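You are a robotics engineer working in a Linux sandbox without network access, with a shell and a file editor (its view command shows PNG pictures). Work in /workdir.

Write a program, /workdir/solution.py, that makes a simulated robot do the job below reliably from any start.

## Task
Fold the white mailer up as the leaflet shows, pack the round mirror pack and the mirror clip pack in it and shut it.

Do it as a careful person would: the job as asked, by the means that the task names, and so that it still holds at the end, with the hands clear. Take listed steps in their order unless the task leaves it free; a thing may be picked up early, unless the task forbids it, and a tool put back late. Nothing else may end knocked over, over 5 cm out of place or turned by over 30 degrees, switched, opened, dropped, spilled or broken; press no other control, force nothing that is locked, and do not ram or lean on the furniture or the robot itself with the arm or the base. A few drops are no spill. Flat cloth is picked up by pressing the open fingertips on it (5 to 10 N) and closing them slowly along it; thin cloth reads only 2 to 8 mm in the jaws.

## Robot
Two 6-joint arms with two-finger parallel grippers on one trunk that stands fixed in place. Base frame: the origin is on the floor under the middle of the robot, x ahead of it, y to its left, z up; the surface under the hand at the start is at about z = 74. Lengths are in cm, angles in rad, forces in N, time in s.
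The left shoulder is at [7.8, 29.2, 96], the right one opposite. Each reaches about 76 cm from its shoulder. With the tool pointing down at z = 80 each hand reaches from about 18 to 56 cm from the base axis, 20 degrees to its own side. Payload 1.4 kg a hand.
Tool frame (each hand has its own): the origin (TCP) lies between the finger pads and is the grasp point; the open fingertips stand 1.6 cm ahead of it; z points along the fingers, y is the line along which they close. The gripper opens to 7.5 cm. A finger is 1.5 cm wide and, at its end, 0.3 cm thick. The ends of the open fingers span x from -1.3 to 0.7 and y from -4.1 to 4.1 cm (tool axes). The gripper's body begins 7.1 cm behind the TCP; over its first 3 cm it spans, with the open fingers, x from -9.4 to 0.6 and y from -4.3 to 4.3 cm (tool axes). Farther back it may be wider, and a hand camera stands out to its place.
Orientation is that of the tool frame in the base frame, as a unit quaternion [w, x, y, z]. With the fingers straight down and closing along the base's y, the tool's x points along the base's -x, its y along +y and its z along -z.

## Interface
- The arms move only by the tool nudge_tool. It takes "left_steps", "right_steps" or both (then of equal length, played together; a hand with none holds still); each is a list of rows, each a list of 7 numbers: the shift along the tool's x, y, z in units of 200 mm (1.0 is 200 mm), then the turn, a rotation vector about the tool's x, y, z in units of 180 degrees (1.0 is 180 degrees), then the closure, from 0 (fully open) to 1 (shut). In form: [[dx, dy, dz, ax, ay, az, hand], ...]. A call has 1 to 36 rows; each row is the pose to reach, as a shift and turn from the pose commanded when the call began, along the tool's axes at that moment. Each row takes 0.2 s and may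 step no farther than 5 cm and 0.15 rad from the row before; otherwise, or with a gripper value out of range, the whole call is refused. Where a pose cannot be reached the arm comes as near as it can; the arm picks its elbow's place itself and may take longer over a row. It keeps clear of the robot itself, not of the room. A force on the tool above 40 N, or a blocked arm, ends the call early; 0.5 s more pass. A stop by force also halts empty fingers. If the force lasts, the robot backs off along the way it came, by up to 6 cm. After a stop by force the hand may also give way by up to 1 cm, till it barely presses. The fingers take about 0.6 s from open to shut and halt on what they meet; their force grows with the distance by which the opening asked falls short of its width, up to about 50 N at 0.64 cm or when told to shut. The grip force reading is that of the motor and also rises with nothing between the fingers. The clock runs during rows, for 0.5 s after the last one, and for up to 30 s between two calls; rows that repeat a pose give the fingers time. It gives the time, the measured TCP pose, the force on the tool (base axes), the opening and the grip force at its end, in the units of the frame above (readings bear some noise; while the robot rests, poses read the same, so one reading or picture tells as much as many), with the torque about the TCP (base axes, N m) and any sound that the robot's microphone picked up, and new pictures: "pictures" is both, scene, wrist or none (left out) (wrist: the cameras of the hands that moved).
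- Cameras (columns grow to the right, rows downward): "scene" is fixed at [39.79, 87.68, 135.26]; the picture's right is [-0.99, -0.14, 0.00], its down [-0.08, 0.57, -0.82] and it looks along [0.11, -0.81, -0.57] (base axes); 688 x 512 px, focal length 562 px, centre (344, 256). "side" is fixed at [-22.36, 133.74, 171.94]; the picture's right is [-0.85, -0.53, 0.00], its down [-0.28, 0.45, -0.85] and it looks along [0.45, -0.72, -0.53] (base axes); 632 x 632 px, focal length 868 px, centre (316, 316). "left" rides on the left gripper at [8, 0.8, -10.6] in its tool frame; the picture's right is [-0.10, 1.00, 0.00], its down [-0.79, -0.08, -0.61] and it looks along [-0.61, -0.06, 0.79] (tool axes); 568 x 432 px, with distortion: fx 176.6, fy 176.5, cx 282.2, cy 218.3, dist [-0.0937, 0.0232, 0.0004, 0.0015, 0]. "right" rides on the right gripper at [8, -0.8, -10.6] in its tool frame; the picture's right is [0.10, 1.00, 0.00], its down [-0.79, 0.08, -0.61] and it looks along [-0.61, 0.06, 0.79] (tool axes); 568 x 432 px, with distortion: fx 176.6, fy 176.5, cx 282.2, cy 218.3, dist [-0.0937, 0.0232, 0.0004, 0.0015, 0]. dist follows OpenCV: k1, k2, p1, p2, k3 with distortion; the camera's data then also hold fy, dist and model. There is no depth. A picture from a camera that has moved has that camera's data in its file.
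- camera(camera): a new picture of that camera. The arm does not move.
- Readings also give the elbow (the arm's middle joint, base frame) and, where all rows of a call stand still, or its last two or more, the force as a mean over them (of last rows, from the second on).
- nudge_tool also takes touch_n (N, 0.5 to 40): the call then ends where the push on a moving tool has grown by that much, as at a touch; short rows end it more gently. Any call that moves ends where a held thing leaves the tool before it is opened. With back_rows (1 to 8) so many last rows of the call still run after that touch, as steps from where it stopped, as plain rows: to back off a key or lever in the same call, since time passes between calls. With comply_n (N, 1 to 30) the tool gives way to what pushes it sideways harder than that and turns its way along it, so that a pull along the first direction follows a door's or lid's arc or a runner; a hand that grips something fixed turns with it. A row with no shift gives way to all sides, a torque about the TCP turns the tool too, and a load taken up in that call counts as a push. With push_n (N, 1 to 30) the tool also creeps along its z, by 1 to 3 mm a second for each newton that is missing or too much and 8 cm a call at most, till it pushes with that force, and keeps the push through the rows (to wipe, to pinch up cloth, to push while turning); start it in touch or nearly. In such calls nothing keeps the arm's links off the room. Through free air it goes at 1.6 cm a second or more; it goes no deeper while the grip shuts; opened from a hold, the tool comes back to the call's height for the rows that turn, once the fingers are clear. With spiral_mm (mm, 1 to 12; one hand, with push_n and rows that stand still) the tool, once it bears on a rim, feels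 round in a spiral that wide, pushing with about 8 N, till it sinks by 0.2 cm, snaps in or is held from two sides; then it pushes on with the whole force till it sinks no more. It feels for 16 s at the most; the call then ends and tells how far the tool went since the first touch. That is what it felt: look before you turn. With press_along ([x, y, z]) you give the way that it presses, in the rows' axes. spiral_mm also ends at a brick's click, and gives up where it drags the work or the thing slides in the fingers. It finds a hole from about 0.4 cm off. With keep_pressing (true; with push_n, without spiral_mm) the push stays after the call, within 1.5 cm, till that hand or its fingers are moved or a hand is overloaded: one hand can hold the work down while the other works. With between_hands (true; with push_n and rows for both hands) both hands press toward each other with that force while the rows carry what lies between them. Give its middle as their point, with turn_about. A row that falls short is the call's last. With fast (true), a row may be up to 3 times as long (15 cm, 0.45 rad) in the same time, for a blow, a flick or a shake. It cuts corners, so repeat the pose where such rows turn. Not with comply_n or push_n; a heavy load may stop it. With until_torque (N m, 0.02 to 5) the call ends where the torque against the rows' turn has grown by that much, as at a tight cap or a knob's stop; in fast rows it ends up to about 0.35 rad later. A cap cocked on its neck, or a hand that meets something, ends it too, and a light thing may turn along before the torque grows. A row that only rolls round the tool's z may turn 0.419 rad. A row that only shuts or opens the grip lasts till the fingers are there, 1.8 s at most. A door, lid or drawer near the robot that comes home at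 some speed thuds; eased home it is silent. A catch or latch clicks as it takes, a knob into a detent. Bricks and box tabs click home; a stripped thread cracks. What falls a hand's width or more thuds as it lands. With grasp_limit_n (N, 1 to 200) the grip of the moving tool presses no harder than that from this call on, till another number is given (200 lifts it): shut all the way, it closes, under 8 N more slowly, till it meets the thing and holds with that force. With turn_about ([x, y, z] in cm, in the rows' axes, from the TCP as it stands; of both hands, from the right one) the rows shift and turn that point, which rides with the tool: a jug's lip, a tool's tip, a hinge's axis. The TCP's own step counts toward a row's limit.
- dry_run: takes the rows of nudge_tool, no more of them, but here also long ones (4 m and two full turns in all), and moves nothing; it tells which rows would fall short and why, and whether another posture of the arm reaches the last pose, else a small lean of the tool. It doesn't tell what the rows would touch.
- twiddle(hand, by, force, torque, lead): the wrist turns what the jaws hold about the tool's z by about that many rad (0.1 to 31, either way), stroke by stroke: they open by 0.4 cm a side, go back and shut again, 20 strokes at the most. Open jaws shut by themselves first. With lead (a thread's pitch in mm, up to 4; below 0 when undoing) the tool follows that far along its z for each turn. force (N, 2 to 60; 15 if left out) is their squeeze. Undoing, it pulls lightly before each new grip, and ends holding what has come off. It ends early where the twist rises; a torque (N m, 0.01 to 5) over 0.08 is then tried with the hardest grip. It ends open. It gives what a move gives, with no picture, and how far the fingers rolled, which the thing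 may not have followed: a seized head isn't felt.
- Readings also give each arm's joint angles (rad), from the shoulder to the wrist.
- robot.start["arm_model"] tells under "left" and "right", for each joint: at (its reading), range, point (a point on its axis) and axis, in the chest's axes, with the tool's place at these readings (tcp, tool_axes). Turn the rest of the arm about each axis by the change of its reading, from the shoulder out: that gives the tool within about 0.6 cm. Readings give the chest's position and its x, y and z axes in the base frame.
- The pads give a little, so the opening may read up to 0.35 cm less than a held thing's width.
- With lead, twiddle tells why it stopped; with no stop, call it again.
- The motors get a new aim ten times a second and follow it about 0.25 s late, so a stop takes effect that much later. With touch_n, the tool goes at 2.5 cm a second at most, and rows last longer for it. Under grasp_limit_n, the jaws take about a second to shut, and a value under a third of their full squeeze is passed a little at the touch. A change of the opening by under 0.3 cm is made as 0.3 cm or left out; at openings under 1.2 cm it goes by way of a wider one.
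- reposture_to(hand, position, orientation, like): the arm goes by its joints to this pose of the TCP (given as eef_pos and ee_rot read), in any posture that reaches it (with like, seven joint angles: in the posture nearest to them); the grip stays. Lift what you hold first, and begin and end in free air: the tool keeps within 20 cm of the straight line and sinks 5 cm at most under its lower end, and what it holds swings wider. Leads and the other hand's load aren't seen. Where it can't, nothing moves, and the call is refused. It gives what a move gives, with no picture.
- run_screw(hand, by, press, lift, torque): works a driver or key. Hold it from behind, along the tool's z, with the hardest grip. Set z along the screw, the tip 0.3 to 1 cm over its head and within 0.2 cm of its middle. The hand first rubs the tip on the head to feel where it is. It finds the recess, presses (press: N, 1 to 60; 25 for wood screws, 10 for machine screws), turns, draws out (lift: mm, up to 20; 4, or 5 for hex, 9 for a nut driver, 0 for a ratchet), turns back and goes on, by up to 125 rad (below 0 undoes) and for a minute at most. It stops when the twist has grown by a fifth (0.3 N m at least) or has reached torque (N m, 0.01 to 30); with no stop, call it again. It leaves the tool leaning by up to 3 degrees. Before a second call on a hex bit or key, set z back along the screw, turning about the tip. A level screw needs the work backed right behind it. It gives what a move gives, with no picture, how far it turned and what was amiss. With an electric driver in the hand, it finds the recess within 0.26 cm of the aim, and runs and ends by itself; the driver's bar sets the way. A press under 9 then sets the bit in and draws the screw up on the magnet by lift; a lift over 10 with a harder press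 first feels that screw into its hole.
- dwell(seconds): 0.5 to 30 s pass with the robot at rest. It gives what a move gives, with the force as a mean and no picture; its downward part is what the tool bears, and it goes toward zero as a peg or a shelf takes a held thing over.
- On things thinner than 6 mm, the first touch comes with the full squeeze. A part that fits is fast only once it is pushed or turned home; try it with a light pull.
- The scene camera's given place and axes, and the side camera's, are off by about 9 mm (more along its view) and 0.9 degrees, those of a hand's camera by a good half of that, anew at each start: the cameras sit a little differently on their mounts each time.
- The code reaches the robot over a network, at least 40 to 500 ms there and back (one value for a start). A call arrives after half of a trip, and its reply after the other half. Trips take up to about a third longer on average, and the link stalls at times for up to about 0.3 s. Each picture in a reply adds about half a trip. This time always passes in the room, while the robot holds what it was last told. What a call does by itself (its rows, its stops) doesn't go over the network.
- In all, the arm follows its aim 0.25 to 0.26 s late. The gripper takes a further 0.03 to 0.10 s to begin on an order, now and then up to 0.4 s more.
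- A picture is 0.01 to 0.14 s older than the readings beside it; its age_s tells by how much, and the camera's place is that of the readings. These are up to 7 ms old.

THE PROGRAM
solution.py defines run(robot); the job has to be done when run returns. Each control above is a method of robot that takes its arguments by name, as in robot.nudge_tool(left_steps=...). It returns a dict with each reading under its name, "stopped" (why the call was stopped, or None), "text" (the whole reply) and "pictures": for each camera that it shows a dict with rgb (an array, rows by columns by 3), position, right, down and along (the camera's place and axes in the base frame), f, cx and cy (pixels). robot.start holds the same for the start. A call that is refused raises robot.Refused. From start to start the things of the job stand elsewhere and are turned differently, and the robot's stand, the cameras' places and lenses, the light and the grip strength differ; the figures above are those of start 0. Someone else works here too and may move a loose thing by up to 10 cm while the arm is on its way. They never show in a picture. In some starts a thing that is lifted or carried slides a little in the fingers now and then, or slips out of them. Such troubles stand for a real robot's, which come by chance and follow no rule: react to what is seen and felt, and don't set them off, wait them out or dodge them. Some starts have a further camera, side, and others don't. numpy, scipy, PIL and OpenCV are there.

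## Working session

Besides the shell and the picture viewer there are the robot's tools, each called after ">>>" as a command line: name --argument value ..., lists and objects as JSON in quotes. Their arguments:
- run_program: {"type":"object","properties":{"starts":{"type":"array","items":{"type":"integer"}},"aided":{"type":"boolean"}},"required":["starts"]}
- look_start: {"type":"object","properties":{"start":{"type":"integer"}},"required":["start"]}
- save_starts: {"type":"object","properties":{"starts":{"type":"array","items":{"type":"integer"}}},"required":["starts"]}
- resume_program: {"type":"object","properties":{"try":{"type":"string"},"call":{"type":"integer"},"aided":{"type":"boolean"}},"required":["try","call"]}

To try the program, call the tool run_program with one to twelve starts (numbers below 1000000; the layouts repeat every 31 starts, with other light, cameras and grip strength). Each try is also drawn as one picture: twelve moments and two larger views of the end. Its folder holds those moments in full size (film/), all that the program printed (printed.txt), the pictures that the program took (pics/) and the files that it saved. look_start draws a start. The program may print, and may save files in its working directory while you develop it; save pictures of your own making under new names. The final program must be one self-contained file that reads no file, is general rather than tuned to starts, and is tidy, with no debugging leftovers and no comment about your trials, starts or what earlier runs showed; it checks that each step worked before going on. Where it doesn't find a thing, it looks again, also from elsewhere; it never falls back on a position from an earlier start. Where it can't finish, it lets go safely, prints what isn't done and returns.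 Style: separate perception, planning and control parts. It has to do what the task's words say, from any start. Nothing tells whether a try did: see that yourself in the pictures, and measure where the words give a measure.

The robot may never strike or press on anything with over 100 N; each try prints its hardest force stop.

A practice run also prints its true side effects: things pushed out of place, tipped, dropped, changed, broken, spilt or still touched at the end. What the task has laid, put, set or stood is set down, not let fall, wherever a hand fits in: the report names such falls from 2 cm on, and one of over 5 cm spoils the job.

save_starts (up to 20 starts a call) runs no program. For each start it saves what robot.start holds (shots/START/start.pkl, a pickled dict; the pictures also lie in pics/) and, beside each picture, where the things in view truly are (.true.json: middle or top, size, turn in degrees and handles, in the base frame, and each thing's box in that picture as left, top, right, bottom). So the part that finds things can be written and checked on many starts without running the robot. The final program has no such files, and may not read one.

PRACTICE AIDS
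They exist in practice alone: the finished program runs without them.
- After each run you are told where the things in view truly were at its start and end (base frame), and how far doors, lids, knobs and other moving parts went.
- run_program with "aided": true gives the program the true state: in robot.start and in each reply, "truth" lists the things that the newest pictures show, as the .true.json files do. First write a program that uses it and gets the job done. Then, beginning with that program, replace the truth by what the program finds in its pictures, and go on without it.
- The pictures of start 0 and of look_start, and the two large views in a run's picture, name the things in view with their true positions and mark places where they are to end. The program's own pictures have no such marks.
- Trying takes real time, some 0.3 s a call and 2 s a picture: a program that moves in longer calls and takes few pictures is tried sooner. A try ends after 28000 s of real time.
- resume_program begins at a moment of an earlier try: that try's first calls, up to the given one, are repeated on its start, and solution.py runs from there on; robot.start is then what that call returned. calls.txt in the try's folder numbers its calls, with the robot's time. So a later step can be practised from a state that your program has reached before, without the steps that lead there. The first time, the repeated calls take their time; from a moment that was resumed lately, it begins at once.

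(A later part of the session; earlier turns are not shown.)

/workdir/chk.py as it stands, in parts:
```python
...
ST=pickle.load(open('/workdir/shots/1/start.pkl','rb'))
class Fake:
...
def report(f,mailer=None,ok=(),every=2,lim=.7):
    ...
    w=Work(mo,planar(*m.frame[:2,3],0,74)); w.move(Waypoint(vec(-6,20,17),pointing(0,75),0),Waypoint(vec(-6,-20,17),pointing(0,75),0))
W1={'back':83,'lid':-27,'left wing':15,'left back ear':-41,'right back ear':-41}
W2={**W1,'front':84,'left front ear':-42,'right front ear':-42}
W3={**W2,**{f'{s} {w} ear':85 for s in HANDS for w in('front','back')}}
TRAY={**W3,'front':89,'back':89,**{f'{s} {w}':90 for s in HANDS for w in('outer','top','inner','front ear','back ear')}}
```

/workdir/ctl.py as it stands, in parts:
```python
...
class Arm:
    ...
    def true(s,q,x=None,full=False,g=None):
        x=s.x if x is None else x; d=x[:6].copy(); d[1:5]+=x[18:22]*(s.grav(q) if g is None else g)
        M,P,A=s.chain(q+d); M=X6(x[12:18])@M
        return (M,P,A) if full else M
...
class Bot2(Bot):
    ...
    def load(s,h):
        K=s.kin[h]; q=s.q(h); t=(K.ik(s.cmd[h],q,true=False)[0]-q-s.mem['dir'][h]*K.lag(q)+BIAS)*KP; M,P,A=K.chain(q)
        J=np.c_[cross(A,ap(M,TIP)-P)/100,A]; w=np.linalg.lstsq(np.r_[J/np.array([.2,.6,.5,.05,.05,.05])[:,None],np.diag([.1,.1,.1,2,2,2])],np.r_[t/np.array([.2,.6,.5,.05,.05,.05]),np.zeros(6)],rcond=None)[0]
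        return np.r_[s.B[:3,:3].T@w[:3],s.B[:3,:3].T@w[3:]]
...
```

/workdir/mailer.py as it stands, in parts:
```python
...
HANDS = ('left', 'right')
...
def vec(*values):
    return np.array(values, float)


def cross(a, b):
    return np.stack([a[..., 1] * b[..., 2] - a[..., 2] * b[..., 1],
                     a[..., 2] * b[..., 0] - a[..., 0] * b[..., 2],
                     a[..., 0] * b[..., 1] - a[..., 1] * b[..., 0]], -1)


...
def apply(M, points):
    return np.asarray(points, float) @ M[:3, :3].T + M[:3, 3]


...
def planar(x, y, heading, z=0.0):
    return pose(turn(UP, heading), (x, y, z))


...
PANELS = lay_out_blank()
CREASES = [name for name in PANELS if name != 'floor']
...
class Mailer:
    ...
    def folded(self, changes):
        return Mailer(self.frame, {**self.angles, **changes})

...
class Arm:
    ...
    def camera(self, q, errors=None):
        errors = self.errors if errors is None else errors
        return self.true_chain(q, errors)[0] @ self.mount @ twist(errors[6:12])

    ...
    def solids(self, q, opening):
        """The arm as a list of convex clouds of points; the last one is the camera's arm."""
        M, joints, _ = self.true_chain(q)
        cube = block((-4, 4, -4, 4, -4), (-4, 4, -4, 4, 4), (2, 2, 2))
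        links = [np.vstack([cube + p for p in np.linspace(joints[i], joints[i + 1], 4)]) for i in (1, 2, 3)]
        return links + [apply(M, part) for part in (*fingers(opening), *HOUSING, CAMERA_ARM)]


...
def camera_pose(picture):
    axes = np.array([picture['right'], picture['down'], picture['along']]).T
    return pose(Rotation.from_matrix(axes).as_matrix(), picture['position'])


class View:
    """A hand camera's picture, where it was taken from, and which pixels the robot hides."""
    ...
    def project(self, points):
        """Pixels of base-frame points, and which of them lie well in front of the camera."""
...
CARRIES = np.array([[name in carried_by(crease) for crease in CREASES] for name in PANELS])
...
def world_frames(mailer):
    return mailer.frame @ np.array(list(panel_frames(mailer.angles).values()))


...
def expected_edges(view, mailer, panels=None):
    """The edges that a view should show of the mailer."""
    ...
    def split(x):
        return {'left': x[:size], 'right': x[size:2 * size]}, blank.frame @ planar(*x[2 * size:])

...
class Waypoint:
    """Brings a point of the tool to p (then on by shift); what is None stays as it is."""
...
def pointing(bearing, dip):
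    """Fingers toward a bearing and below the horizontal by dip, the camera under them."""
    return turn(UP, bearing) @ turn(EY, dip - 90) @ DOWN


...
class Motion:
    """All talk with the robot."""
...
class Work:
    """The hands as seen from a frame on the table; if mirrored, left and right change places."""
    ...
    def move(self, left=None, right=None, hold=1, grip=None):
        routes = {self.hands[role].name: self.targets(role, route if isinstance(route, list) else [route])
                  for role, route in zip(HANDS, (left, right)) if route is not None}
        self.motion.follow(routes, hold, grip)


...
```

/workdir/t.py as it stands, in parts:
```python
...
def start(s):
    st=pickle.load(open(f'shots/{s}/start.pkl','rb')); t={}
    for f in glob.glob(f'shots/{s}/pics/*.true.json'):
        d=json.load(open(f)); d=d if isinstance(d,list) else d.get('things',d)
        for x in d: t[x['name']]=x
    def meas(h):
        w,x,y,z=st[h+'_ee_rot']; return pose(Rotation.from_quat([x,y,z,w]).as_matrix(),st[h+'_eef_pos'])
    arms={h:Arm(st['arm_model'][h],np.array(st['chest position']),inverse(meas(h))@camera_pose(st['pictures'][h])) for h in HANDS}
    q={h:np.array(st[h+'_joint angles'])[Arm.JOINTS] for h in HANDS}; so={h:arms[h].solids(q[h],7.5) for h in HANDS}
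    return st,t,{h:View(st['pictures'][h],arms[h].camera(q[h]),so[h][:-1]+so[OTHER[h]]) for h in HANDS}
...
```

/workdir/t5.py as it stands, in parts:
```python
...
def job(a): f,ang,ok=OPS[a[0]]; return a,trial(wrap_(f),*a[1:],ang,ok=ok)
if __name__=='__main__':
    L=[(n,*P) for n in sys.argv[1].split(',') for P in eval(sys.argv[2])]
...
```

```bash
cd /workdir; sed -n 140,153p ctl.py; grep -n "def truth" -A10 ctl.py
```

```text
    b.go(left=W(p=[*pl,1]),right=W(p=[*pr,1]))
    b.go(left=W(p=[*pl,.3],F=[0,0,-F]),right=W(p=[*pr,.3],F=[0,0,-F]),step=.7)
    D=inv(b.B)@Bn
    b.go(left=W(p=ap(D,[*pl,.3]),R=D[:3,:3]@ori(-30,-45,10),F=[0,0,-F]),right=W(p=ap(D,[*pr,.3]),R=D[:3,:3]@ori(30,45,10),F=[0,0,-F]),step=.7); b.state('left'); b.state('right')
    b.go(left=W(d=[0,0,2]),right=W(d=[0,0,2]),step=1)
    b.B=Bn; b.go(left=W(p=[0,9,10]),right=W(p=[0,-9,10])); locate(b)
def locate(b):
    mask=np.zeros((432,568),np.uint8); mask[185:,150:420]=1; o=[]
    for h in H:
        pic=b.call('camera',camera=h)['pictures'][h]; C=b.kin[h].cam(b.q(h))
        CB,ok,res,sc=fit_flat(pic,inv(C)@b.B,ranges=(30,14,8,4,3,3),mask=mask); D=inv(b.B)@C@CB; o.append([D[0,3],D[1,3],np.degrees(np.arctan2(D[1,0],D[0,0]))])
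    b.log('locate',np.array(o).ravel()); x,y,a=np.mean(o,0); b.B=b.B@T(Rz(a),[x,y,0]); b.log(' B',b.B[:2,3],np.degrees(np.arctan2(b.B[1,0],b.B[0,0])))
PIV={'left outer wall':(0,10.83),'right outer wall':(0,-10.83),'front wall':(-6.65,0),'back wall':(6.65,0)}
def tframe(b,cams=('side','scene'),tag=None,quiet=False):
```

```bash
cd /workdir; python3 - <<'E'
import json,glob
for s in (1,):
    for f in glob.glob(f'shots/{s}/pics/*scene*.true.json'):
        d=json.load(open(f)); d=d if isinstance(d,list) else d.get('things',d)
        for x in d: print({k:v for k,v in x.items() if k!='box'})
E
python3 - <<'E'
import json,glob,sys
sys.path.insert(0,'/workdir')
import os; os.chdir('/workdir')
for s in range(31):
    t={}
    for f in glob.glob(f'shots/{s}/pics/*.true.json'):
        d=json.load(open(f)); d=d if isinstance(d,list) else d.get('things',d)
        for x in d: t[x['name']]=x
    m=t['white mailer']
    o=[f"{s} B({m['centre'][0]:.0f},{m['centre'][1]:.0f},{(m['yaw']+90+180)%360-180:.0f})"]
    for k,x in t.items():
        if 'mailer' in k or 'pivot' in x: continue
        c=x.get('centre') or x.get('top'); o.append(f"{k[:7]}({c[0]:.0f},{c[1]:.0f})")
    print(' '.join(o))
E
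```

```text
{'name': 'white mailer', 'centre': [41.9, 0.4, 74.1], 'size': [21.6, 13.3, 0.3], 'yaw': -102.0, 'tilt': 0, 'foot_top_z': [74.0, 74.3]}
{'name': 'round mirror pack', 'centre': [47.3, 37.3, 75.0], 'size': [5.8, 5.8, 2.1], 'yaw': 138.0, 'tilt': 0, 'foot_top_z': [74.0, 76.1]}
{'name': 'white mailer inside', 'top': [42.3, 0.3, 74.3], 'size': [17.2, 10.6], 'yaw': -102.0}
{'name': 'mirror clip pack', 'centre': [47.7, -33.3, 75.0], 'size': [8.4, 4.4, 2.0], 'yaw': -54.0, 'tilt': 0, 'foot_top_z': [74.0, 76.0]}
{'name': 'white mailer right front ear', 'centre': [29.4, -10.8, 74.1], 'handles': [[29.3, -13.3, 74.1]], 'moves': 'turns', 'axis': [-0.98, 0.21, 0.0], 'pivot': [29.8, -7.8, 74.1], 'now': -0.0, 'shut_open': [90.0, 0.0]}
{'name': 'white mailer left front ear', 'centre': [35.0, 15.6, 74.1], 'handles': [[35.9, 17.9, 74.1]], 'moves': 'turns', 'axis': [0.98, -0.21, 0.0], 'pivot': [34.2, 12.7, 74.1], 'now': -0.0, 'shut_open': [90.0, 0.0]}
{'name': 'white mailer right outer wall', 'centre': [38.9, -13.5, 74.1], 'moves': 'turns', 'axis': [-0.98, 0.21, 0.0], 'pivot': [39.6, -10.2, 74.1], 'now': 0.0, 'shut_open': [90.0, 0.0]}
{'name': 'white mailer right wall top', 'centre': [38.1, -17.1, 74.1], 'moves': 'turns', 'axis': [-0.98, 0.21, 0.0], 'pivot': [38.2, -16.8, 74.1], 'now': 0.0, 'shut_open': [90.0, 0.0]}
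{'name': 'white mailer left wall top', 'centre': [45.6, 17.9, 74.1], 'moves': 'turns', 'axis': [0.98, -0.21, 0.0], 'pivot': [45.5, 17.5, 74.1], 'now': 0.0, 'shut_open': [90.0, 0.0]}
{'name': 'white mailer left outer wall', 'centre': [44.8, 14.3, 74.1], 'moves': 'turns', 'axis': [0.98, -0.21, 0.0], 'pivot': [44.1, 11.0, 74.1], 'now': 0.0, 'shut_open': [90.0, 0.0]}
{'name': 'white mailer right inner wall', 'centre': [37.4, -20.7, 74.1], 'handles': [[36.9, -23.2, 74.1]], 'moves': 'turns', 'axis': [-0.98, 0.21, 0.0], 'pivot': [38.1, -17.4, 74.1], 'now': 0.0, 'shut_open': [90.0, 0.0]}
{'name': 'white mailer left inner wall', 'centre': [46.3, 21.4, 74.1], 'handles': [[46.9, 23.9, 74.1]], 'moves': 'turns', 'axis': [0.98, -0.21, 0.0], 'pivot': [45.7, 18.2, 74.1], 'now': 0.0, 'shut_open': [90.0, 0.0]}
{'name': 'white mailer front wall', 'centre': [32.1, 2.4, 74.1], 'moves': 'turns', 'axis': [0.21, 0.98, 0.0], 'pivot': [35.4, 1.7, 74.1], 'now': 0.0, 'shut_open': [90.0, 0.0]}
{'name': 'white mailer right back ear', 'centre': [48.7, -14.9, 74.1], 'handles': [[47.8, -17.2, 74.1]], 'moves': 'turns', 'axis': [-0.98, 0.21, 0.0], 'pivot': [49.5, -12.0, 74.1], 'now': 0.0, 'shut_open': [90.0, 0.0]}
{'name': 'white mailer left back ear', 'centre': [54.3, 11.5, 74.1], 'handles': [[54.5, 14.0, 74.1]], 'moves': 'turns', 'axis': [0.98, -0.21, 0.0], 'pivot': [53.9, 8.5, 74.1], 'now': 0.0, 'shut_open': [90.0, 0.0]}
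{'name': 'white mailer back wall', 'centre': [51.7, -1.7, 74.1], 'moves': 'turns', 'axis': [-0.21, -0.98, 0.0], 'pivot': [48.4, -1.0, 74.1], 'now': -0.0, 'shut_open': [90.0, 0.0]}
0 B(41,7,-26) round m(50,44) mirror (52,-25)
1 B(42,0,-12) round m(47,37) mirror (48,-33)
2 B(34,-2,-13) round m(38,44) mirror (41,-31)
3 B(38,-5,-27) round m(43,31) mirror (45,-35)
4 B(39,11,28) round m(41,41) mirror (44,-24)
5 B(32,-1,-16) round m(43,38) mirror (40,-32)
6 B(32,14,-29) round m(38,53) mirror (31,-22)
7 B(29,18,-15) round m(32,50) mirror (39,-18)
8 B(46,7,39) round m(49,38) mirror (47,-32)
9 B(39,17,35) round m(45,47) mirror (40,-13)
10 B(30,0,29) round m(32,43) mirror (29,-28)
11 B(39,14,-22) round m(40,42) mirror (39,-28)
12 B(44,10,-27) round m(47,45) mirror (48,-23)
13 B(41,4,13) round m(50,40) mirror (53,-28)
14 B(41,3,38) round m(48,36) mirror (41,-38)
15 B(38,7,11) round m(41,37) mirror (38,-24)
16 B(42,4,38) round m(36,37) mirror (35,-32)
17 B(43,15,31) round m(46,50) mirror (45,-16)
18 B(32,18,-27) round m(40,48) mirror (36,-17)
19 B(43,15,-9) round m(47,51) mirror (51,-23)
20 B(40,22,35) round m(35,51) mirror (43,-20)
21 B(40,1,36) round m(47,43) mirror (40,-26)
22 B(37,13,-4) round m(39,44) mirror (38,-21)
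23 B(43,5,19) round m(44,41) mirror (40,-25)
24 B(40,17,-28) round m(44,48) mirror (45,-19)
25 B(32,9,5) round m(40,43) mirror (39,-33)
26 B(37,9,38) round m(43,44) mirror (45,-22)
27 B(33,-4,-34) round m(43,32) mirror (37,-40)
28 B(36,19,-7) round m(38,53) mirror (37,-16)
29 B(43,12,-14) round m(51,42) mirror (47,-28)
30 B(46,18,27) round m(50,47) mirror (56,-23)
```

View /workdir/start0/pics/000_scene.png

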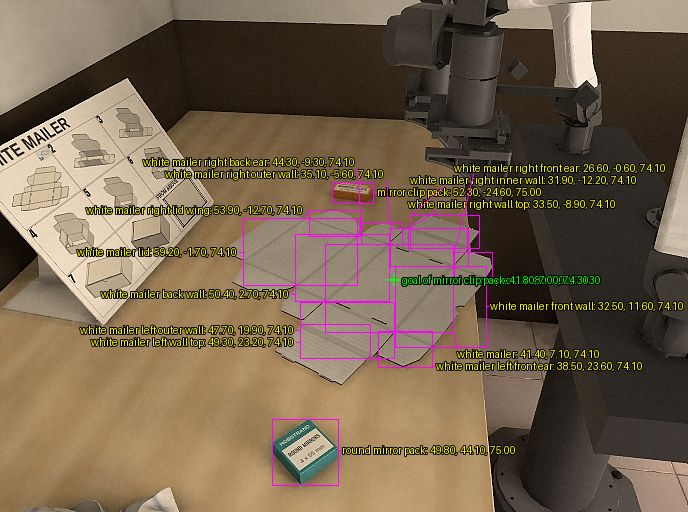

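```bash
cd /workdir; python3 - <<'E'
import json,glob,sys,pickle
st=pickle.load(open('shots/1/start.pkl','rb')); print(st.keys()); print(st['pictures'].keys()); print({k:v for k,v in st['pictures']['left'].items() if k!='rgb'})
for s in (0,1,2,3):
    t={}
    for f in glob.glob(f'shots/{s}/pics/*.true.json'):
        d=json.load(open(f)); d=d if isinstance(d,list) else d.get('things',d)
        for x in d: t[x['name']]=x
    print(s,[ (k,x.get('centre'),x.get('size')) for k,x in t.items() if 'mailer' not in k and 'pack' not in k])
print([k for k in t])
E
grep -n "def truth" -A12 ctl.py dev.py | head -40; cat runs/069*/calls.txt | tail -3; ls runs/069*; cat lg.sh
```

```text
dict_keys(['stopped', 'text', 't', 'left_eef_pos', 'left_ee_rot', 'left_wrist_force', 'left_ft_torque', 'left_opening', 'left_grasp_force', 'left_joint angles', 'left_elbow', 'right_eef_pos', 'right_ee_rot', 'right_wrist_force', 'right_ft_torque', 'right_opening', 'right_grasp_force', 'right_joint angles', 'right_elbow', 'chest position', 'chest axes', 'pictures', 'arm_model'])
dict_keys(['scene', 'right', 'left', 'side'])
{'position': array([ 26.64,  20.05, 105.85]), 'right': array([ 0.1039,  0.9945, -0.0135]), 'down': array([ 0.7853, -0.0737,  0.6147]), 'along': array([ 0.6103, -0.0744, -0.7887]), 'f': 176.6, 'cx': 282.2, 'cy': 218.3, 'fy': 176.5, 'dist': array([-0.0937,  0.0232,  0.0004,  0.0015,  0.    ]), 'model': 'radial', 'age_s': 0.11}
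0 []
1 []
2 []
3 []
['white mailer', 'round mirror pack', 'white mailer inside', 'mirror clip pack', 'white mailer front wall', 'white mailer left front ear', 'white mailer left outer wall', 'white mailer left wall top', 'white mailer right front ear', 'white mailer left inner wall', 'white mailer right outer wall', 'white mailer back wall', 'white mailer right inner wall', 'white mailer left back ear', 'white mailer right wall top', 'white mailer right back ear']
dev.py:128:    def truth(s,cams=('side','scene')):
dev.py-129-        t=s.mem.setdefault('truth',{}); new={}
dev.py-130-        for c in cams:
dev.py-131-            for x in s.call('camera',camera=c)['truth']: new[x['name'].replace('white mailer ','')]=x
dev.py-132-        t.update(new); return new
dev.py-133-    def angles(s,tag='',cams=('side',)):
dev.py-134-        t=s.truth(cams); m=t.get('white mailer',{})
dev.py-135-        s.log(tag,s.n,m.get('centre'),m.get('yaw'),m.get('tilt'),{''.join(w[0] for w in k.split()):round(v['now']) for k,v in sorted(t.items()) if 'now' in v and abs(v['now'])>.9})
dev.py-136-        return t
dev.py-137-    def state(s,h,B=np.eye(4),tag=''):
dev.py-138-        I=inv(B); s.log(tag,s.n,h,'cmd',ap(I@s.cmd[h],TIP),'meas',ap(I@s.meas(h),TIP),'rot',np.degrees(I[:3,:3]@log(s.meas(h)[:3,:3]@s.cmd[h][:3,:3].T)).round(1),'F',(I[:3,:3]@s.force(h)).round(1),'open',s.last[h+'_opening'])
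dev.py-139-def boxframe(truth):
dev.py-140-    t={x['name']:x for x in truth}; m=t['white mailer']
687 1106.8 s dwell
688 1106.8 s camera
689 1106.9 s camera
calls.txt
end.pkl
film
film.png
log.txt
pics
printed.txt
r0.pkl
r0.png
r1.pkl
r1.png
r2.pkl
r2.png
r3.pkl
r3.png
r4.pkl
r4.png
r5.pkl
r5.png
r6.pkl
r6.png
r7.pkl
r7.png
r8.pkl
r8.png
r9.pkl
r9.png
solution.py
#!/bin/bash
d=$(ls -d /workdir/runs/* | tail -1); cat $d/log.txt | sed -E "s/ (lfe|lbe|rfe|rbe|liw|riw|low|row|lwt|rwt)=(8[5-9]|9[0-4])\b//g" | cut -c1-${1:-190}
```

```bash
cd /workdir; cat > t7.py <<'E'
from chk import *
import glob
P=[pickle.load(open(f'shots/{s}/start.pkl','rb'))['pictures'] for s in range(31)]
print(np.array([[*p['scene']['position'],p['scene']['f'],*p['scene']['along']] for p in P]).round(2)[[0,1,2,3,4,5]])
A=np.array([[*p['scene']['position'],p['scene']['f'],p['left']['f']] for p in P]); print(A.min(0),A.max(0), sum('side' in p for p in P))
def views(m,wp,scene=False):
    f=Fake(); mo=Motion(f); w=Work(mo,planar(*m.frame[:2,3],0,74))
    fl=np.diag([1,-1,1.]); w.move(wp,replace(wp,p=fl@wp.p,R=fl@wp.R@fl)); f.rows=f.rows[-1:]
    V=[mo.view(h,ST['pictures'][h]) for h in HANDS]
    if scene:
        p=dict(ST['pictures']['scene']); p['fy']=p['f']; p['dist']=np.zeros(5)
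        V.append(View(p,camera_pose(p),sum([h.arm.solids(h.q,h.opening) for h in mo.hands.values()],[])))
    return V,report(f,m,every=1)
def sig(V,mailer):
    spread=np.r_[3,3,10,[20.]*len(CREASES),np.tile(np.repeat((.004,.12),3),len(V))]; fc=3+len(CREASES)
    frames = world_frames(mailer)[1:]
    hinges = np.array([apply(F, PANELS[c].hinge) for F, c in zip(frames, CREASES)]); axes = np.array([F[:3, :3] @ PANELS[c].axis for F, c in zip(frames, CREASES)]); rows=[]
    for k,view in enumerate(V):
        edges = expected_edges(view, mailer)
        slope = np.stack([((view.project(edges.point + 0.01 * e)[0] - edges.uv) * edges.normal).sum(1) / 0.01 for e in np.eye(3)], 1)
        J = np.zeros((len(slope), len(spread))); J[:, :2] = slope @ mailer.frame[:3, :2]; J[:, 2] = np.radians(cross(edges.point - mailer.frame[:3, 3], slope)[:, 2])
        J[:, 3:fc] = np.radians((cross(edges.point[:, None] - hinges, slope[:, None]) * axes).sum(2)) * CARRIES[edges.panel]
        J[:, fc + 6 * k:fc + 6 * k + 6] = -np.c_[cross(edges.point - view.camera[:3, 3], slope) @ view.camera[:3, :3], slope @ view.camera[:3, :3]]; rows.append(J)
    J=np.vstack(rows); C=np.linalg.inv(J.T@J/1.5**2+np.diag(spread**-2.)); s=np.sqrt(np.diag(C))
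    return ' '.join('%.2f'%x for x in s[:3])+' '+' '.join(''.join(w[0] for w in c.split())+'%.1f'%x for c,x in zip(CREASES,s[3:]) if 'top' not in c and 'right' not in c)
if __name__=='__main__':
  for nm,ang,X in (('wing',{'left wing':15},33),('W1',{**W1,'front':11},40),('W3',{**W3,'left inner':13},40),('TRAY',{**TRAY,'tuck':54,'left wing':97,'right wing':97,'lid':-17},40)):
    m=Mailer(planar(X,0,0,74)).folded(ang); print(nm)
    for p,b,d in (((-6,20,17),0,75),((-6,17,15),-45,80),((-6,17,15),-25,78),((-3,20,15),-60,80)):
        for sc in (False,True):
            V,r=views(m,Waypoint(vec(*p),pointing(b,d),0),sc); print(p,b,d,int(sc),sig(V,m),r)
E
OMP_NUM_THREADS=1 python3 t7.py
```

```text
[[ 3.9790e+01  8.7680e+01  1.3526e+02  5.6150e+02  1.1000e-01 -8.1000e-01
  -5.7000e-01]
 [ 7.3600e+00 -6.6810e+01  1.3351e+02  6.7210e+02  4.5000e-01  6.8000e-01
  -5.8000e-01]
 [ 8.4690e+01 -5.8370e+01  1.3561e+02  5.6570e+02 -5.1000e-01  6.6000e-01
  -5.5000e-01]
 [ 6.2800e+00  8.6350e+01  1.6418e+02  7.0340e+02  3.4000e-01 -6.7000e-01
  -6.6000e-01]
 [ 3.8430e+01  7.9530e+01  1.4606e+02  5.4740e+02  9.0000e-02 -7.4000e-01
  -6.7000e-01]
 [ 2.9700e+01  6.8430e+01  1.5308e+02  6.2570e+02  1.8000e-01 -6.2000e-01
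  -7.6000e-01]]
[-39.56 -66.81 133.51 475.4  176.6 ] [ 84.69 175.62 205.05 703.4  176.6 ] 31
wing
(-6, 20, 17) 0 75 0 0.12 0.12 0.16 f2.1 b0.9 l1.3 t2.1 lfe1.5 lbe1.5 lw2.4 lo1.6 li12.3 
(-6, 20, 17) 0 75 1 0.11 0.11 0.12 f1.6 b0.8 l1.0 t1.3 lfe1.4 lbe1.4 lw2.2 lo1.6 li12.3 
(-6, 17, 15) -45 80 0 0.11 0.11 0.16 f2.8 b1.1 l1.5 t2.1 lfe2.3 lbe2.0 lw1.8 lo2.3 li13.5 
(-6, 17, 15) -45 80 1 0.11 0.10 0.12 f1.5 b0.9 l1.2 t1.2 lfe1.4 lbe1.9 lw1.3 lo2.1 li13.3 
(-6, 17, 15) -25 78 0 0.11 0.11 0.16 f2.2 b1.1 l1.5 t20.0 lfe2.0 lbe1.6 lw2.1 lo1.8 li12.8 
(-6, 17, 15) -25 78 1 0.10 0.10 0.13 f1.7 b0.9 l1.1 t1.4 lfe1.7 lbe1.5 lw1.7 lo1.8 li12.8 
(-3, 20, 15) -60 80 0 0.12 0.11 0.15 f1.8 b1.2 l1.6 t1.7 lfe1.8 lbe2.0 lw1.5 lo3.1 li13.8 
(-3, 20, 15) -60 80 1 0.11 0.10 0.11 f1.3 b1.0 l1.2 t1.2 lfe1.3 lbe1.9 lw1.4 lo2.6 li13.6 
W1
(-6, 20, 17) 0 75 0 0.12 0.11 0.16 f1.1 b0.7 l1.1 t3.1 lfe1.2 lbe1.7 lw1.8 lo1.4 li11.7 
(-6, 20, 17) 0 75 1 0.11 0.10 0.13 f0.8 b0.6 l0.9 t2.2 lfe1.1 lbe1.7 lw1.7 lo1.3 li11.7 
(-6, 17, 15) -45 80 0 0.12 0.11 0.17 f1.9 b1.5 l3.4 t20.0 lfe1.8 lbe2.3 lw3.1 lo1.8 li12.6 
(-6, 17, 15) -45 80 1 0.11 0.10 0.13 f0.9 b0.9 l1.4 t3.0 lfe1.1 lbe2.1 lw1.8 lo1.6 li12.3 
(-6, 17, 15) -25 78 0 0.11 0.11 0.17 f1.3 b0.9 l3.5 t20.0 lfe1.5 lbe2.0 lw4.5 lo1.6 li12.1 
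(-6, 17, 15) -25 78 1 0.11 0.10 0.13 f0.9 b0.7 l1.2 t2.9 lfe1.1 lbe1.9 lw2.2 lo1.5 li12.1 
(-3, 20, 15) -60 80 0 0.12 0.11 0.16 f2.6 b1.1 l2.2 t20.0 lfe2.1 lbe2.3 lw1.9 lo2.4 li13.6 
(-3, 20, 15) -60 80 1 0.11 0.10 0.13 f0.9 b0.8 l1.4 t2.8 lfe1.1 lbe2.1 lw1.4 lo1.5 li12.1 
W3
(-6, 20, 17) 0 75 0 0.11 0.11 0.17 f0.3 b0.7 l1.1 t3.1 lfe0.9 lbe0.8 lw1.8 lo1.4 li11.9 
(-6, 20, 17) 0 75 1 0.10 0.10 0.14 f0.2 b0.5 l0.9 t2.2 lfe0.9 lbe0.7 lw1.7 lo1.4 li11.9 
(-6, 17, 15) -45 80 0 0.11 0.11 0.16 f0.4 b0.9 l3.3 t20.0 lfe1.4 lbe1.0 lw2.8 lo1.7 li12.3 
(-6, 17, 15) -45 80 1 0.10 0.10 0.13 f0.3 b0.6 l1.1 t2.9 lfe1.3 lbe1.0 lw1.6 lo1.5 li12.0 
(-6, 17, 15) -25 78 0 0.11 0.11 0.17 f0.3 b0.9 l3.5 t20.0 lfe1.1 lbe1.1 lw4.5 lo1.6 li12.2 
(-6, 17, 15) -25 78 1 0.10 0.10 0.13 f0.3 b0.6 l1.1 t2.9 lfe1.1 lbe1.1 lw2.2 lo1.6 li12.1 
(-3, 20, 15) -60 80 0 0.11 0.11 0.17 f0.5 b1.0 l2.1 t20.0 lfe1.8 lbe2.8 lw1.8 lo2.1 li13.0 
(-3, 20, 15) -60 80 1 0.11 0.10 0.13 f0.3 b0.7 l1.2 t2.8 lfe1.2 lbe1.4 lw1.3 lo1.6 li12.3 
TRAY
(-6, 20, 17) 0 75 0 0.11 0.10 0.18 f0.3 b0.8 l1.2 t0.8 lfe10.8 lbe20.0 lw0.7 lo0.8 li20.0 
(-6, 20, 17) 0 75 1 0.11 0.10 0.15 f0.3 b0.6 l1.0 t0.8 lfe10.8 lbe20.0 lw0.7 lo0.8 li20.0 
(-6, 17, 15) -45 80 0 0.12 0.12 0.20 f0.4 b1.5 l4.0 t20.0 lfe7.9 lbe3.9 lw17.9 lo1.3 li20.0 
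(-6, 17, 15) -45 80 1 0.11 0.11 0.16 f0.3 b0.6 l1.1 t2.4 lfe7.8 lbe3.8 lw17.8 lo1.0 li20.0 
(-6, 17, 15) -25 78 0 0.12 0.12 0.21 f0.4 b1.8 l5.5 t20.0 lfe6.9 lbe20.0 lw6.1 lo1.3 li20.0 
(-6, 17, 15) -25 78 1 0.11 0.11 0.18 f0.3 b0.7 l1.2 t20.0 lfe6.8 lbe20.0 lw2.0 lo1.3 li20.0 
(-3, 20, 15) -60 80 0 0.12 0.13 0.21 f1.0 b20.0 l20.0 t20.0 lfe9.3 lbe20.0 lw20.0 lo1.9 li20.0 
(-3, 20, 15) -60 80 1 0.12 0.12 0.16 f0.4 b2.3 l4.6 t20.0 lfe9.1 lbe20.0 lw2.7 lo1.0 li20.0 
```

```bash
cd /workdir; grep -n "^def " ops.py; grep -n "def wallback" -A16 ops.py; for r in 041 042 043 050 051 052; do echo == $r; grep -h -E "fw=|bw=" runs/${r}*/log.txt | cut -c1-170 | head -14; done
```

```text
3:def wingpose(bw,l,w,ps,out=0,off=0,s=1):
8:def guard(f):
18:def A(b=None,*pose,**k):
22:def hold(b,h,p,R,F=12,g=1,z=4,z1=0):
24:def unhold(b,h,z=4): b.go(**{h:[W(F=[0,0,0],v=1),W(d=[0,0,z])]})
25:def drag(b,X,y,yaw,F=10,P=((0,8.5),(0,-8.5)),R=(ori(-30,-45,12),ori(30,45,12)),z=5):
35:def edgeR(h,o,side,lam=1.5):
41:def pinch(b,h,c,o,L,side,ang,dn=15,sq=12,gap=.5,z=3):
58:def wing(b):
62:def backwall(b,top=158,dbg=True):
78:def frontwall(b):
82:def sweep(b,t0,top,y=3.5):
96:def sides(s): return ('left','right','l') if s>0 else ('right','left','r')
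97:def so(s,yaw,az,tl): return ori(s*yaw,s*az,tl)
98:def ear(b,s,back,top=135,dwell=15):
111:def wallback(b,t=79,y=3.5):
114:def roll_plan(s,b0,A0):
123:def sidelift(b,s):
126:def roll(b,s):
131:def seat(b,s):
139:def aim(s,az,el,roll=0):
142:def wingfold(s,l,t,r=4.2,out=0,back=0,lt=None):
146:def rimhold(b,s,F=14):
149:def wingop(b,s,top=172,dwell=15):
161:def lidpt(h,e,tf,uv,R,k='tf'):
163:def swing(b,e1=22):
169:def tuckpath(b,y=1,r=4):
180:def pick(b,h,c,yaw,w,tilt=0):
184:def place(b,h,c,yaw,w,tilt=0):
187:def wingclamp(s,l,t,el=25,out=0,off=0):
190:def wingturn(b,s,top=102):
197:def wingop(b,s,top=172,dwell=15):
207:def floorhold(b,s): hold(b,sides(s)[0],(-3.5,5*s),so(-s,90,90,25),F=16,z=9)
208:def tow(b,X,y,yaw,h='right'):
212:def frontstop(b,y=2.5):
214:def backstop(b,y=-5):
216:def swing(b,e1=20):
225:def frontstop(b,y=3.5):
227:def tuckpath(b,y=0,r=4.2,dbg=True):
239:def backstop(b,F=15):
242:def tuckpath(b,y=0,r=4.9,dbg=True):
255:def tow(b,X,y,yaw):
259:def poke(back,el): return Rz(180*back)@aim(1,0,el)
260:def swing(b,e1=3):
271:def backstop(b):
273:def tuckpath(b,pb,y=0,r=4.9,dbg=True):
285:def tuckpath(b,pb,y=0,r=5.2,dbg=True):
300:def tuckpath(b,pb,y=0,r=5.2,dbg=True):
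313:def statics(e,tf,p,Ml,Mt):
316:def squeeze(b,w,pb,**k):
319:def tuckedge(b,pb,top=140,h=1.8):
329:def tuckclamp(e,tf,ps=18,y=6,r=3.8,out=0):
332:def tuckturn(b,top=92):
344:def tow(b,X,y,yaw):
348:def floorhold(b,s): hold(b,sides(s)[0],(-3.5,4*s),so(-s,90,72,25),F=16,z=9)
349:def swing(b,e1=38):
358:def backstop(b):
360:def steer(b,pb,r=4.3):
370:def shut(b):
374:def steer(b,pb,r=3.6):
383:def swing(b,e1=12):
394:def corner(e,tf,r=4.,s=4.,lean=15,w=None,el=None):
399:def tuckin(b,pb):
407:def swing(b,e1=47):
417:def tuckin(b,pb):
111:def wallback(b,t=79,y=3.5):
112-    R=edgeR('left',(-1,0),25,0); p=touch('left','fw',{'fw':t},(-11.8,y),R,1,inner=True); p0=p+[3.5,0,0]
113-    b.go(left=[W(p=p0+4*Z,R=R,g=1),W(p=p0,v=1.5),W(p=p,v=.8)]); b.state('left'); tframe(b,('side','left')); b.go(left=[W(p=p0,v=1),W(p=p0+5*Z)])
114-def roll_plan(s,b0,A0):
115-    h,o,n=sides(s); A_,B_=('f+','f-')[::s]; out=[]
116-    for al,be,r,tl,wmax in ((0,b0,5.2,50,0),(3,b0+20,5.2,50,0),(10,58,5.2,45,0),(24,74,5.1,40,2),(43,86,5,35,5),(62,98,5,30,7.4),(75,116,4.9,24,7.4),(80,140,4.8,17,7.4),(83,163,4.6,10,7.4),(88,178,4.5,3,7.4)):
117-        a={**A0,n+'ow':al,n+'wt':be*(.25+.25*(be/180)**2),n+'iw':be*(.75-.25*(be/180)**2)}; R=Ry(-8)@so(s,0,-90,tl); F=frames(a); ys=np.array([0,s,0.])
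118-        pB=touch(h,n+'iw',a,(-.5,s*(18.21+r)),R,1,(B_,)); N=F[n+'ow'][:3,2]
119-        w=float(np.clip(-((pB-ap(F[n+'ow'],[0,s*12,0]))@N)/((R@ys)@N),0,wmax)) if al>20 else 0
120-        fn=(9+.07*be)/r; Fv=-fn*F[n+'ow'][:3,1]*s if be<125 else np.array([0,-1.5*s,-fn*np.sin(np.radians(be))])
121-        out.append((W(pt=[-.3,-s*w/2,1.6],p=pB+.08*Fv,R=R,g=1-w/7.5,F=Fv,v=1),a))
122-    return out
123-def sidelift(b,s):
124-    h,o,n=sides(s); pinch(b,h,(0,18.21*s),(0,s),6.44,16,37,gap=.7,sq=16); tframe(b,('side',h)); b.call('dwell',seconds=5)
125-    b.go(**{h:[W(g=0,F=[0,0,-12]),W(F=[0,0,0],v=1),W(d=[0,2*s,2.5],v=1),W(d=[0,8*s,4],R=so(s,0,-90,0))]}); b.B=tframe(b,('side',h))
126-def roll(b,s):
127-    h,o,n=sides(s); b0=b.ang.get(n+'iw',10)+b.ang.get(n+'wt',10); P=[x for x,a in roll_plan(s,b0,dict(b.ang))]; x=P[0]; p=x['p']*[1,1,0]+max(.6,x['p'][2])*Z
== 041
T 264 [40.4  0.9] -7.4 bw=66 fw=71 lbe=83 liw=13 lwt=-2 l=-18
T 271 [40.4  0.9] -7.4 bw=66 fw=71 lbe=87 lfe=87 liw=27 llw=15 low=84 lwt=6
T 275 [40.4  0.9] -7.4 bw=66 fw=70 lbe=106 lfe=110 liw=37 llw=15 low=97 lwt=13
T 278 [40.4  0.9] -7.4 bw=66 fw=69 lbe=114 lfe=123 liw=56 llw=15 low=100 lwt=17
T 282 [40.4  0.9] -7.4 bw=67 fw=67 lbe=116 lfe=122 liw=62 llw=15 low=100 lwt=16
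T 285 [40.4  0.9] -7.4 bw=67 fw=67 lbe=114 lfe=120 liw=73 llw=15 low=99 lwt=10
T 289 [40.4  0.9] -7.4 bw=67 fw=67 lbe=116 lfe=118 liw=70 llw=15 low=100 lwt=12
T 292 [40.4  0.9] -7.4 bw=65 fw=65 lbe=130 lfe=131 liw=56 llw=15 low=103 lwt=18
== 042
T 225 [40.4  2.9] -6.4 bw=83 fw=81 l=-29 rbe=-42
T 231 [40.4  2.9] -6.7 bw=83 fw=148 lbe=-40 lfe=-30 rbe=-42 rfe=-30
T 237 [40.5  2.9] -6.7 bw=83 fw=96 lfe=-42 l=-29 rbe=-42 rfe=-42
T 241 [40.5  2.9] -6.7 bw=83 fw=96 lfe=-42 l=-29 rbe=-42 rfe=-42
T 246 [40.5  2.8] -6.9 tilt 2 74.5 bw=85 fw=114 lbe=-39 lfe=22 liw=2 low=-8 lwt=4 rbe=-42 rfe=-42 row=2
T 251 [41.2  2.9] -9.8 bw=85 fw=96 lfe=4 rbe=-42 rfe=-42
T 255 [41.2  2.9] -9.8 bw=85 fw=96 lbe=-42 lfe=4 llw=15 rbe=-42 rfe=-42
T 260 [41.2  2.9] -9.9 fw=96 lbe=-42 lfe=4 llw=15 rbe=-42 rfe=-42
T 270 [41.2  3.1] -10.1 bw=83 fw=96 lbe=-41 lfe=4 liw=37 rbe=-41 rfe=-42
T 274 [41.2  3. ] -9.9 bw=83 fw=96 liw=14 l=-29 rbe=-41 rfe=-42
T 280 [41.2  3. ] -9.9 bw=83 fw=88 lbe=-41 lfe=5 liw=49 low=2 lwt=20 rbe=-41 rfe=-42
T 283 [41.2  3. ] -9.9 bw=83 fw=87 lbe=-41 lfe=5 liw=64 llw=14 low=2 lwt=22 rbe=-41 rfe=-42
T 286 [41.2  3. ] -9.9 bw=83 fw=87 lbe=-41 lfe=5 liw=77 llw=14 low=2 lwt=22 rbe=-41 rfe=-42
T 290 [41.2  3. ] -9.9 bw=83 fw=86 lbe=-41 lfe=3 liw=108 llw=14 low=2 lwt=21 rbe=-41 rfe=-42
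== 043
T 244 [40.5  2.9] -6.7 bw=83 fw=96 lfe=-42 l=-29 rbe=-42 rfe=-42
T 248 [40.5  2.9] -6.7 bw=83 fw=84 lbe=-39 lfe=-42 rbe=-42 rfe=-42
T 252 [40.5  2.9] -6.7 bw=83 fw=84 lfe=-42 llw=15 l=-29 rbe=-42 rfe=-42
T 256 [40.5  2.9] -6.7 bw=83 fw=93 lbe=-39 lfe=31 rbe=-42 rfe=-42
T 259 [40.5  2.9] -6.9 bw=83 fw=83 lbe=-39 lfe=137 rbe=-42 rfe=-42
T 264 [40.5  2.9] -6.8 bw=83 fw=83 lfe=82 llw=15 rbe=-42 rfe=-42
T 268 [40.5  2.9] -6.9 bw=86 lbe=32 lfe=82 llw=15 rbe=-42 rfe=-42
T 271 [40.5  2.9] -6.8 bw=83 fw=83 lbe=144 lfe=82 llw=15 rbe=-42 rfe=-42
T 276 [40.5  2.9] -6.8 bw=83 fw=83 lbe=87 lfe=82 llw=15 rbe=-41 rfe=-42
T 286 [40.5  3.1] -6.9 bw=83 fw=83 lbe=87 lfe=82 liw=37 rbe=-41 rfe=-42
T 290 [40.5  3.1] -6.9 bw=83 fw=83 liw=14 l=-29 rbe=-41 rfe=-42
T 296 [40.5  3.1] -6.9 bw=83 fw=83 lbe=87 lfe=82 liw=33 low=19 lwt=10 rbe=-41 rfe=-42
T 299 [40.5  3.1] -6.9 bw=83 fw=83 lbe=87 lfe=82 liw=42 llw=15 low=37 lwt=13 rbe=-41 rfe=-42
T 302 [40.5  3.1] -6.9 bw=83 fw=83 lbe=87 lfe=86 liw=27 llw=15 low=72 lwt=6 rbe=-41 rfe=-42
== 050
T 377 [40.5  3.1] -6.9 bw=88 fw=88 lbe=90 lfe=90 liw=88 llw=15 low=90 lwt=92 rbe=-41 rfe=-42
T 383 [40.5  3.1] -6.9 bw=88 fw=88 lbe=90 lfe=90 liw=88 llw=15 low=90 lwt=92 rfe=-42
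T 387 [40.5  3.1] -6.9 bw=88 fw=88 lfe=90 liw=88 llw=15 low=90 lwt=92 rbe=-41 rfe=28
T 390 [40.5  3.1] -6.9 bw=88 fw=89 lfe=90 liw=88 llw=15 low=90 lwt=92 rbe=-41 rfe=141
T 395 [40.5  3.1] -6.9 bw=88 fw=89 lfe=90 liw=88 low=90 lwt=92 rbe=-41 rfe=85
T 399 [40.5  3.1] -6.9 bw=88 fw=89 lbe=90 lfe=90 liw=88 low=90 lwt=92 rbe=30 rfe=85
T 402 [40.5  3.1] -6.9 bw=88 fw=89 lbe=90 lfe=90 liw=88 low=90 lwt=92 l=-30 rbe=145 rfe=85
T 407 [40.5  3.1] -6.9 bw=88 fw=89 lfe=90 liw=88 low=90 lwt=92 rbe=87 rfe=85
T 415 [40.5  3.1] -6.9 bw=87 fw=89 lfe=90 liw=88 llw=15 low=90 lwt=91 rbe=87 rfe=85 riw=35
T 419 [40.5  3.1] -6.9 bw=88 fw=89 lbe=90 lfe=90 liw=88 llw=15 low=90 lwt=91 l=-30 rbe=87 rfe=85 riw=13
T 423 [40.5  3.1] -6.9 bw=88 fw=89 lbe=90 lfe=90 liw=88 low=90 lwt=91 rbe=88 rfe=88 riw=27 row=70 rwt=6
T 426 [40.5  3.1] -6.9 bw=88 fw=89 lfe=90 liw=88 low=90 lwt=91 rbe=90 rfe=90 riw=55 row=90 rwt=100
== 051
T 422 [40.5  3.1] -6.9 bw=88 fw=89 lbe=90 lfe=90 liw=88 llw=15 low=90 lwt=91 l=-30 rbe=87 rfe=85 riw=13
T 426 [40.5  3.1] -6.9 bw=88 fw=89 lbe=90 liw=88 llw=15 low=90 lwt=91 rbe=88 rfe=88 riw=27 row=71 rwt=6
T 429 [40.5  3.1] -7.0 bw=88 fw=89 liw=88 llw=15 low=90 lwt=91 rbe=90 rfe=90 riw=55 row=90 rwt=100
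T 432 [40.5  3.1] -7.0 bw=88 fw=89 liw=88 llw=15 low=90 lwt=91 rbe=90 rfe=90 riw=57 row=89 rwt=98
T 435 [40.5  3.2] -6.9 bw=88 fw=89 lbe=90 liw=88 llw=15 low=90 lwt=91 rbe=90 rfe=90 riw=109 row=90 rwt=71
== 052
T 422 [40.5  3.1] -6.9 bw=88 fw=89 lbe=90 liw=88 llw=15 low=90 lwt=91 l=-30 rbe=87 rfe=85 riw=13
T 426 [40.5  3.1] -6.9 bw=88 fw=89 lbe=90 liw=88 llw=15 low=90 lwt=91 rbe=88 rfe=88 riw=28 row=70 rwt=7
T 429 [40.5  3.2] -7.0 bw=88 fw=89 liw=88 llw=15 low=90 lwt=91 rbe=90 rfe=90 riw=58 row=90 rwt=99
T 433 [40.5  3.2] -6.9 bw=88 fw=88 lbe=90 liw=88 llw=15 low=90 lwt=91 rbe=90 rfe=90 riw=107 row=90 rwt=73
T 442 [40.5  3.1] -6.9 bw=89 fw=89 lbe=90 lfe=90 liw=88 low=90 lwt=91 rbe=90 rfe=90 riw=99 row=90 rwt=80
T 449 [40.5  3.1] -6.9 fw=89 lfe=90 liw=88 llw=15 low=90 lwt=91 l=-30 rbe=90 rfe=90 riw=94 row=90 rwt=86
```

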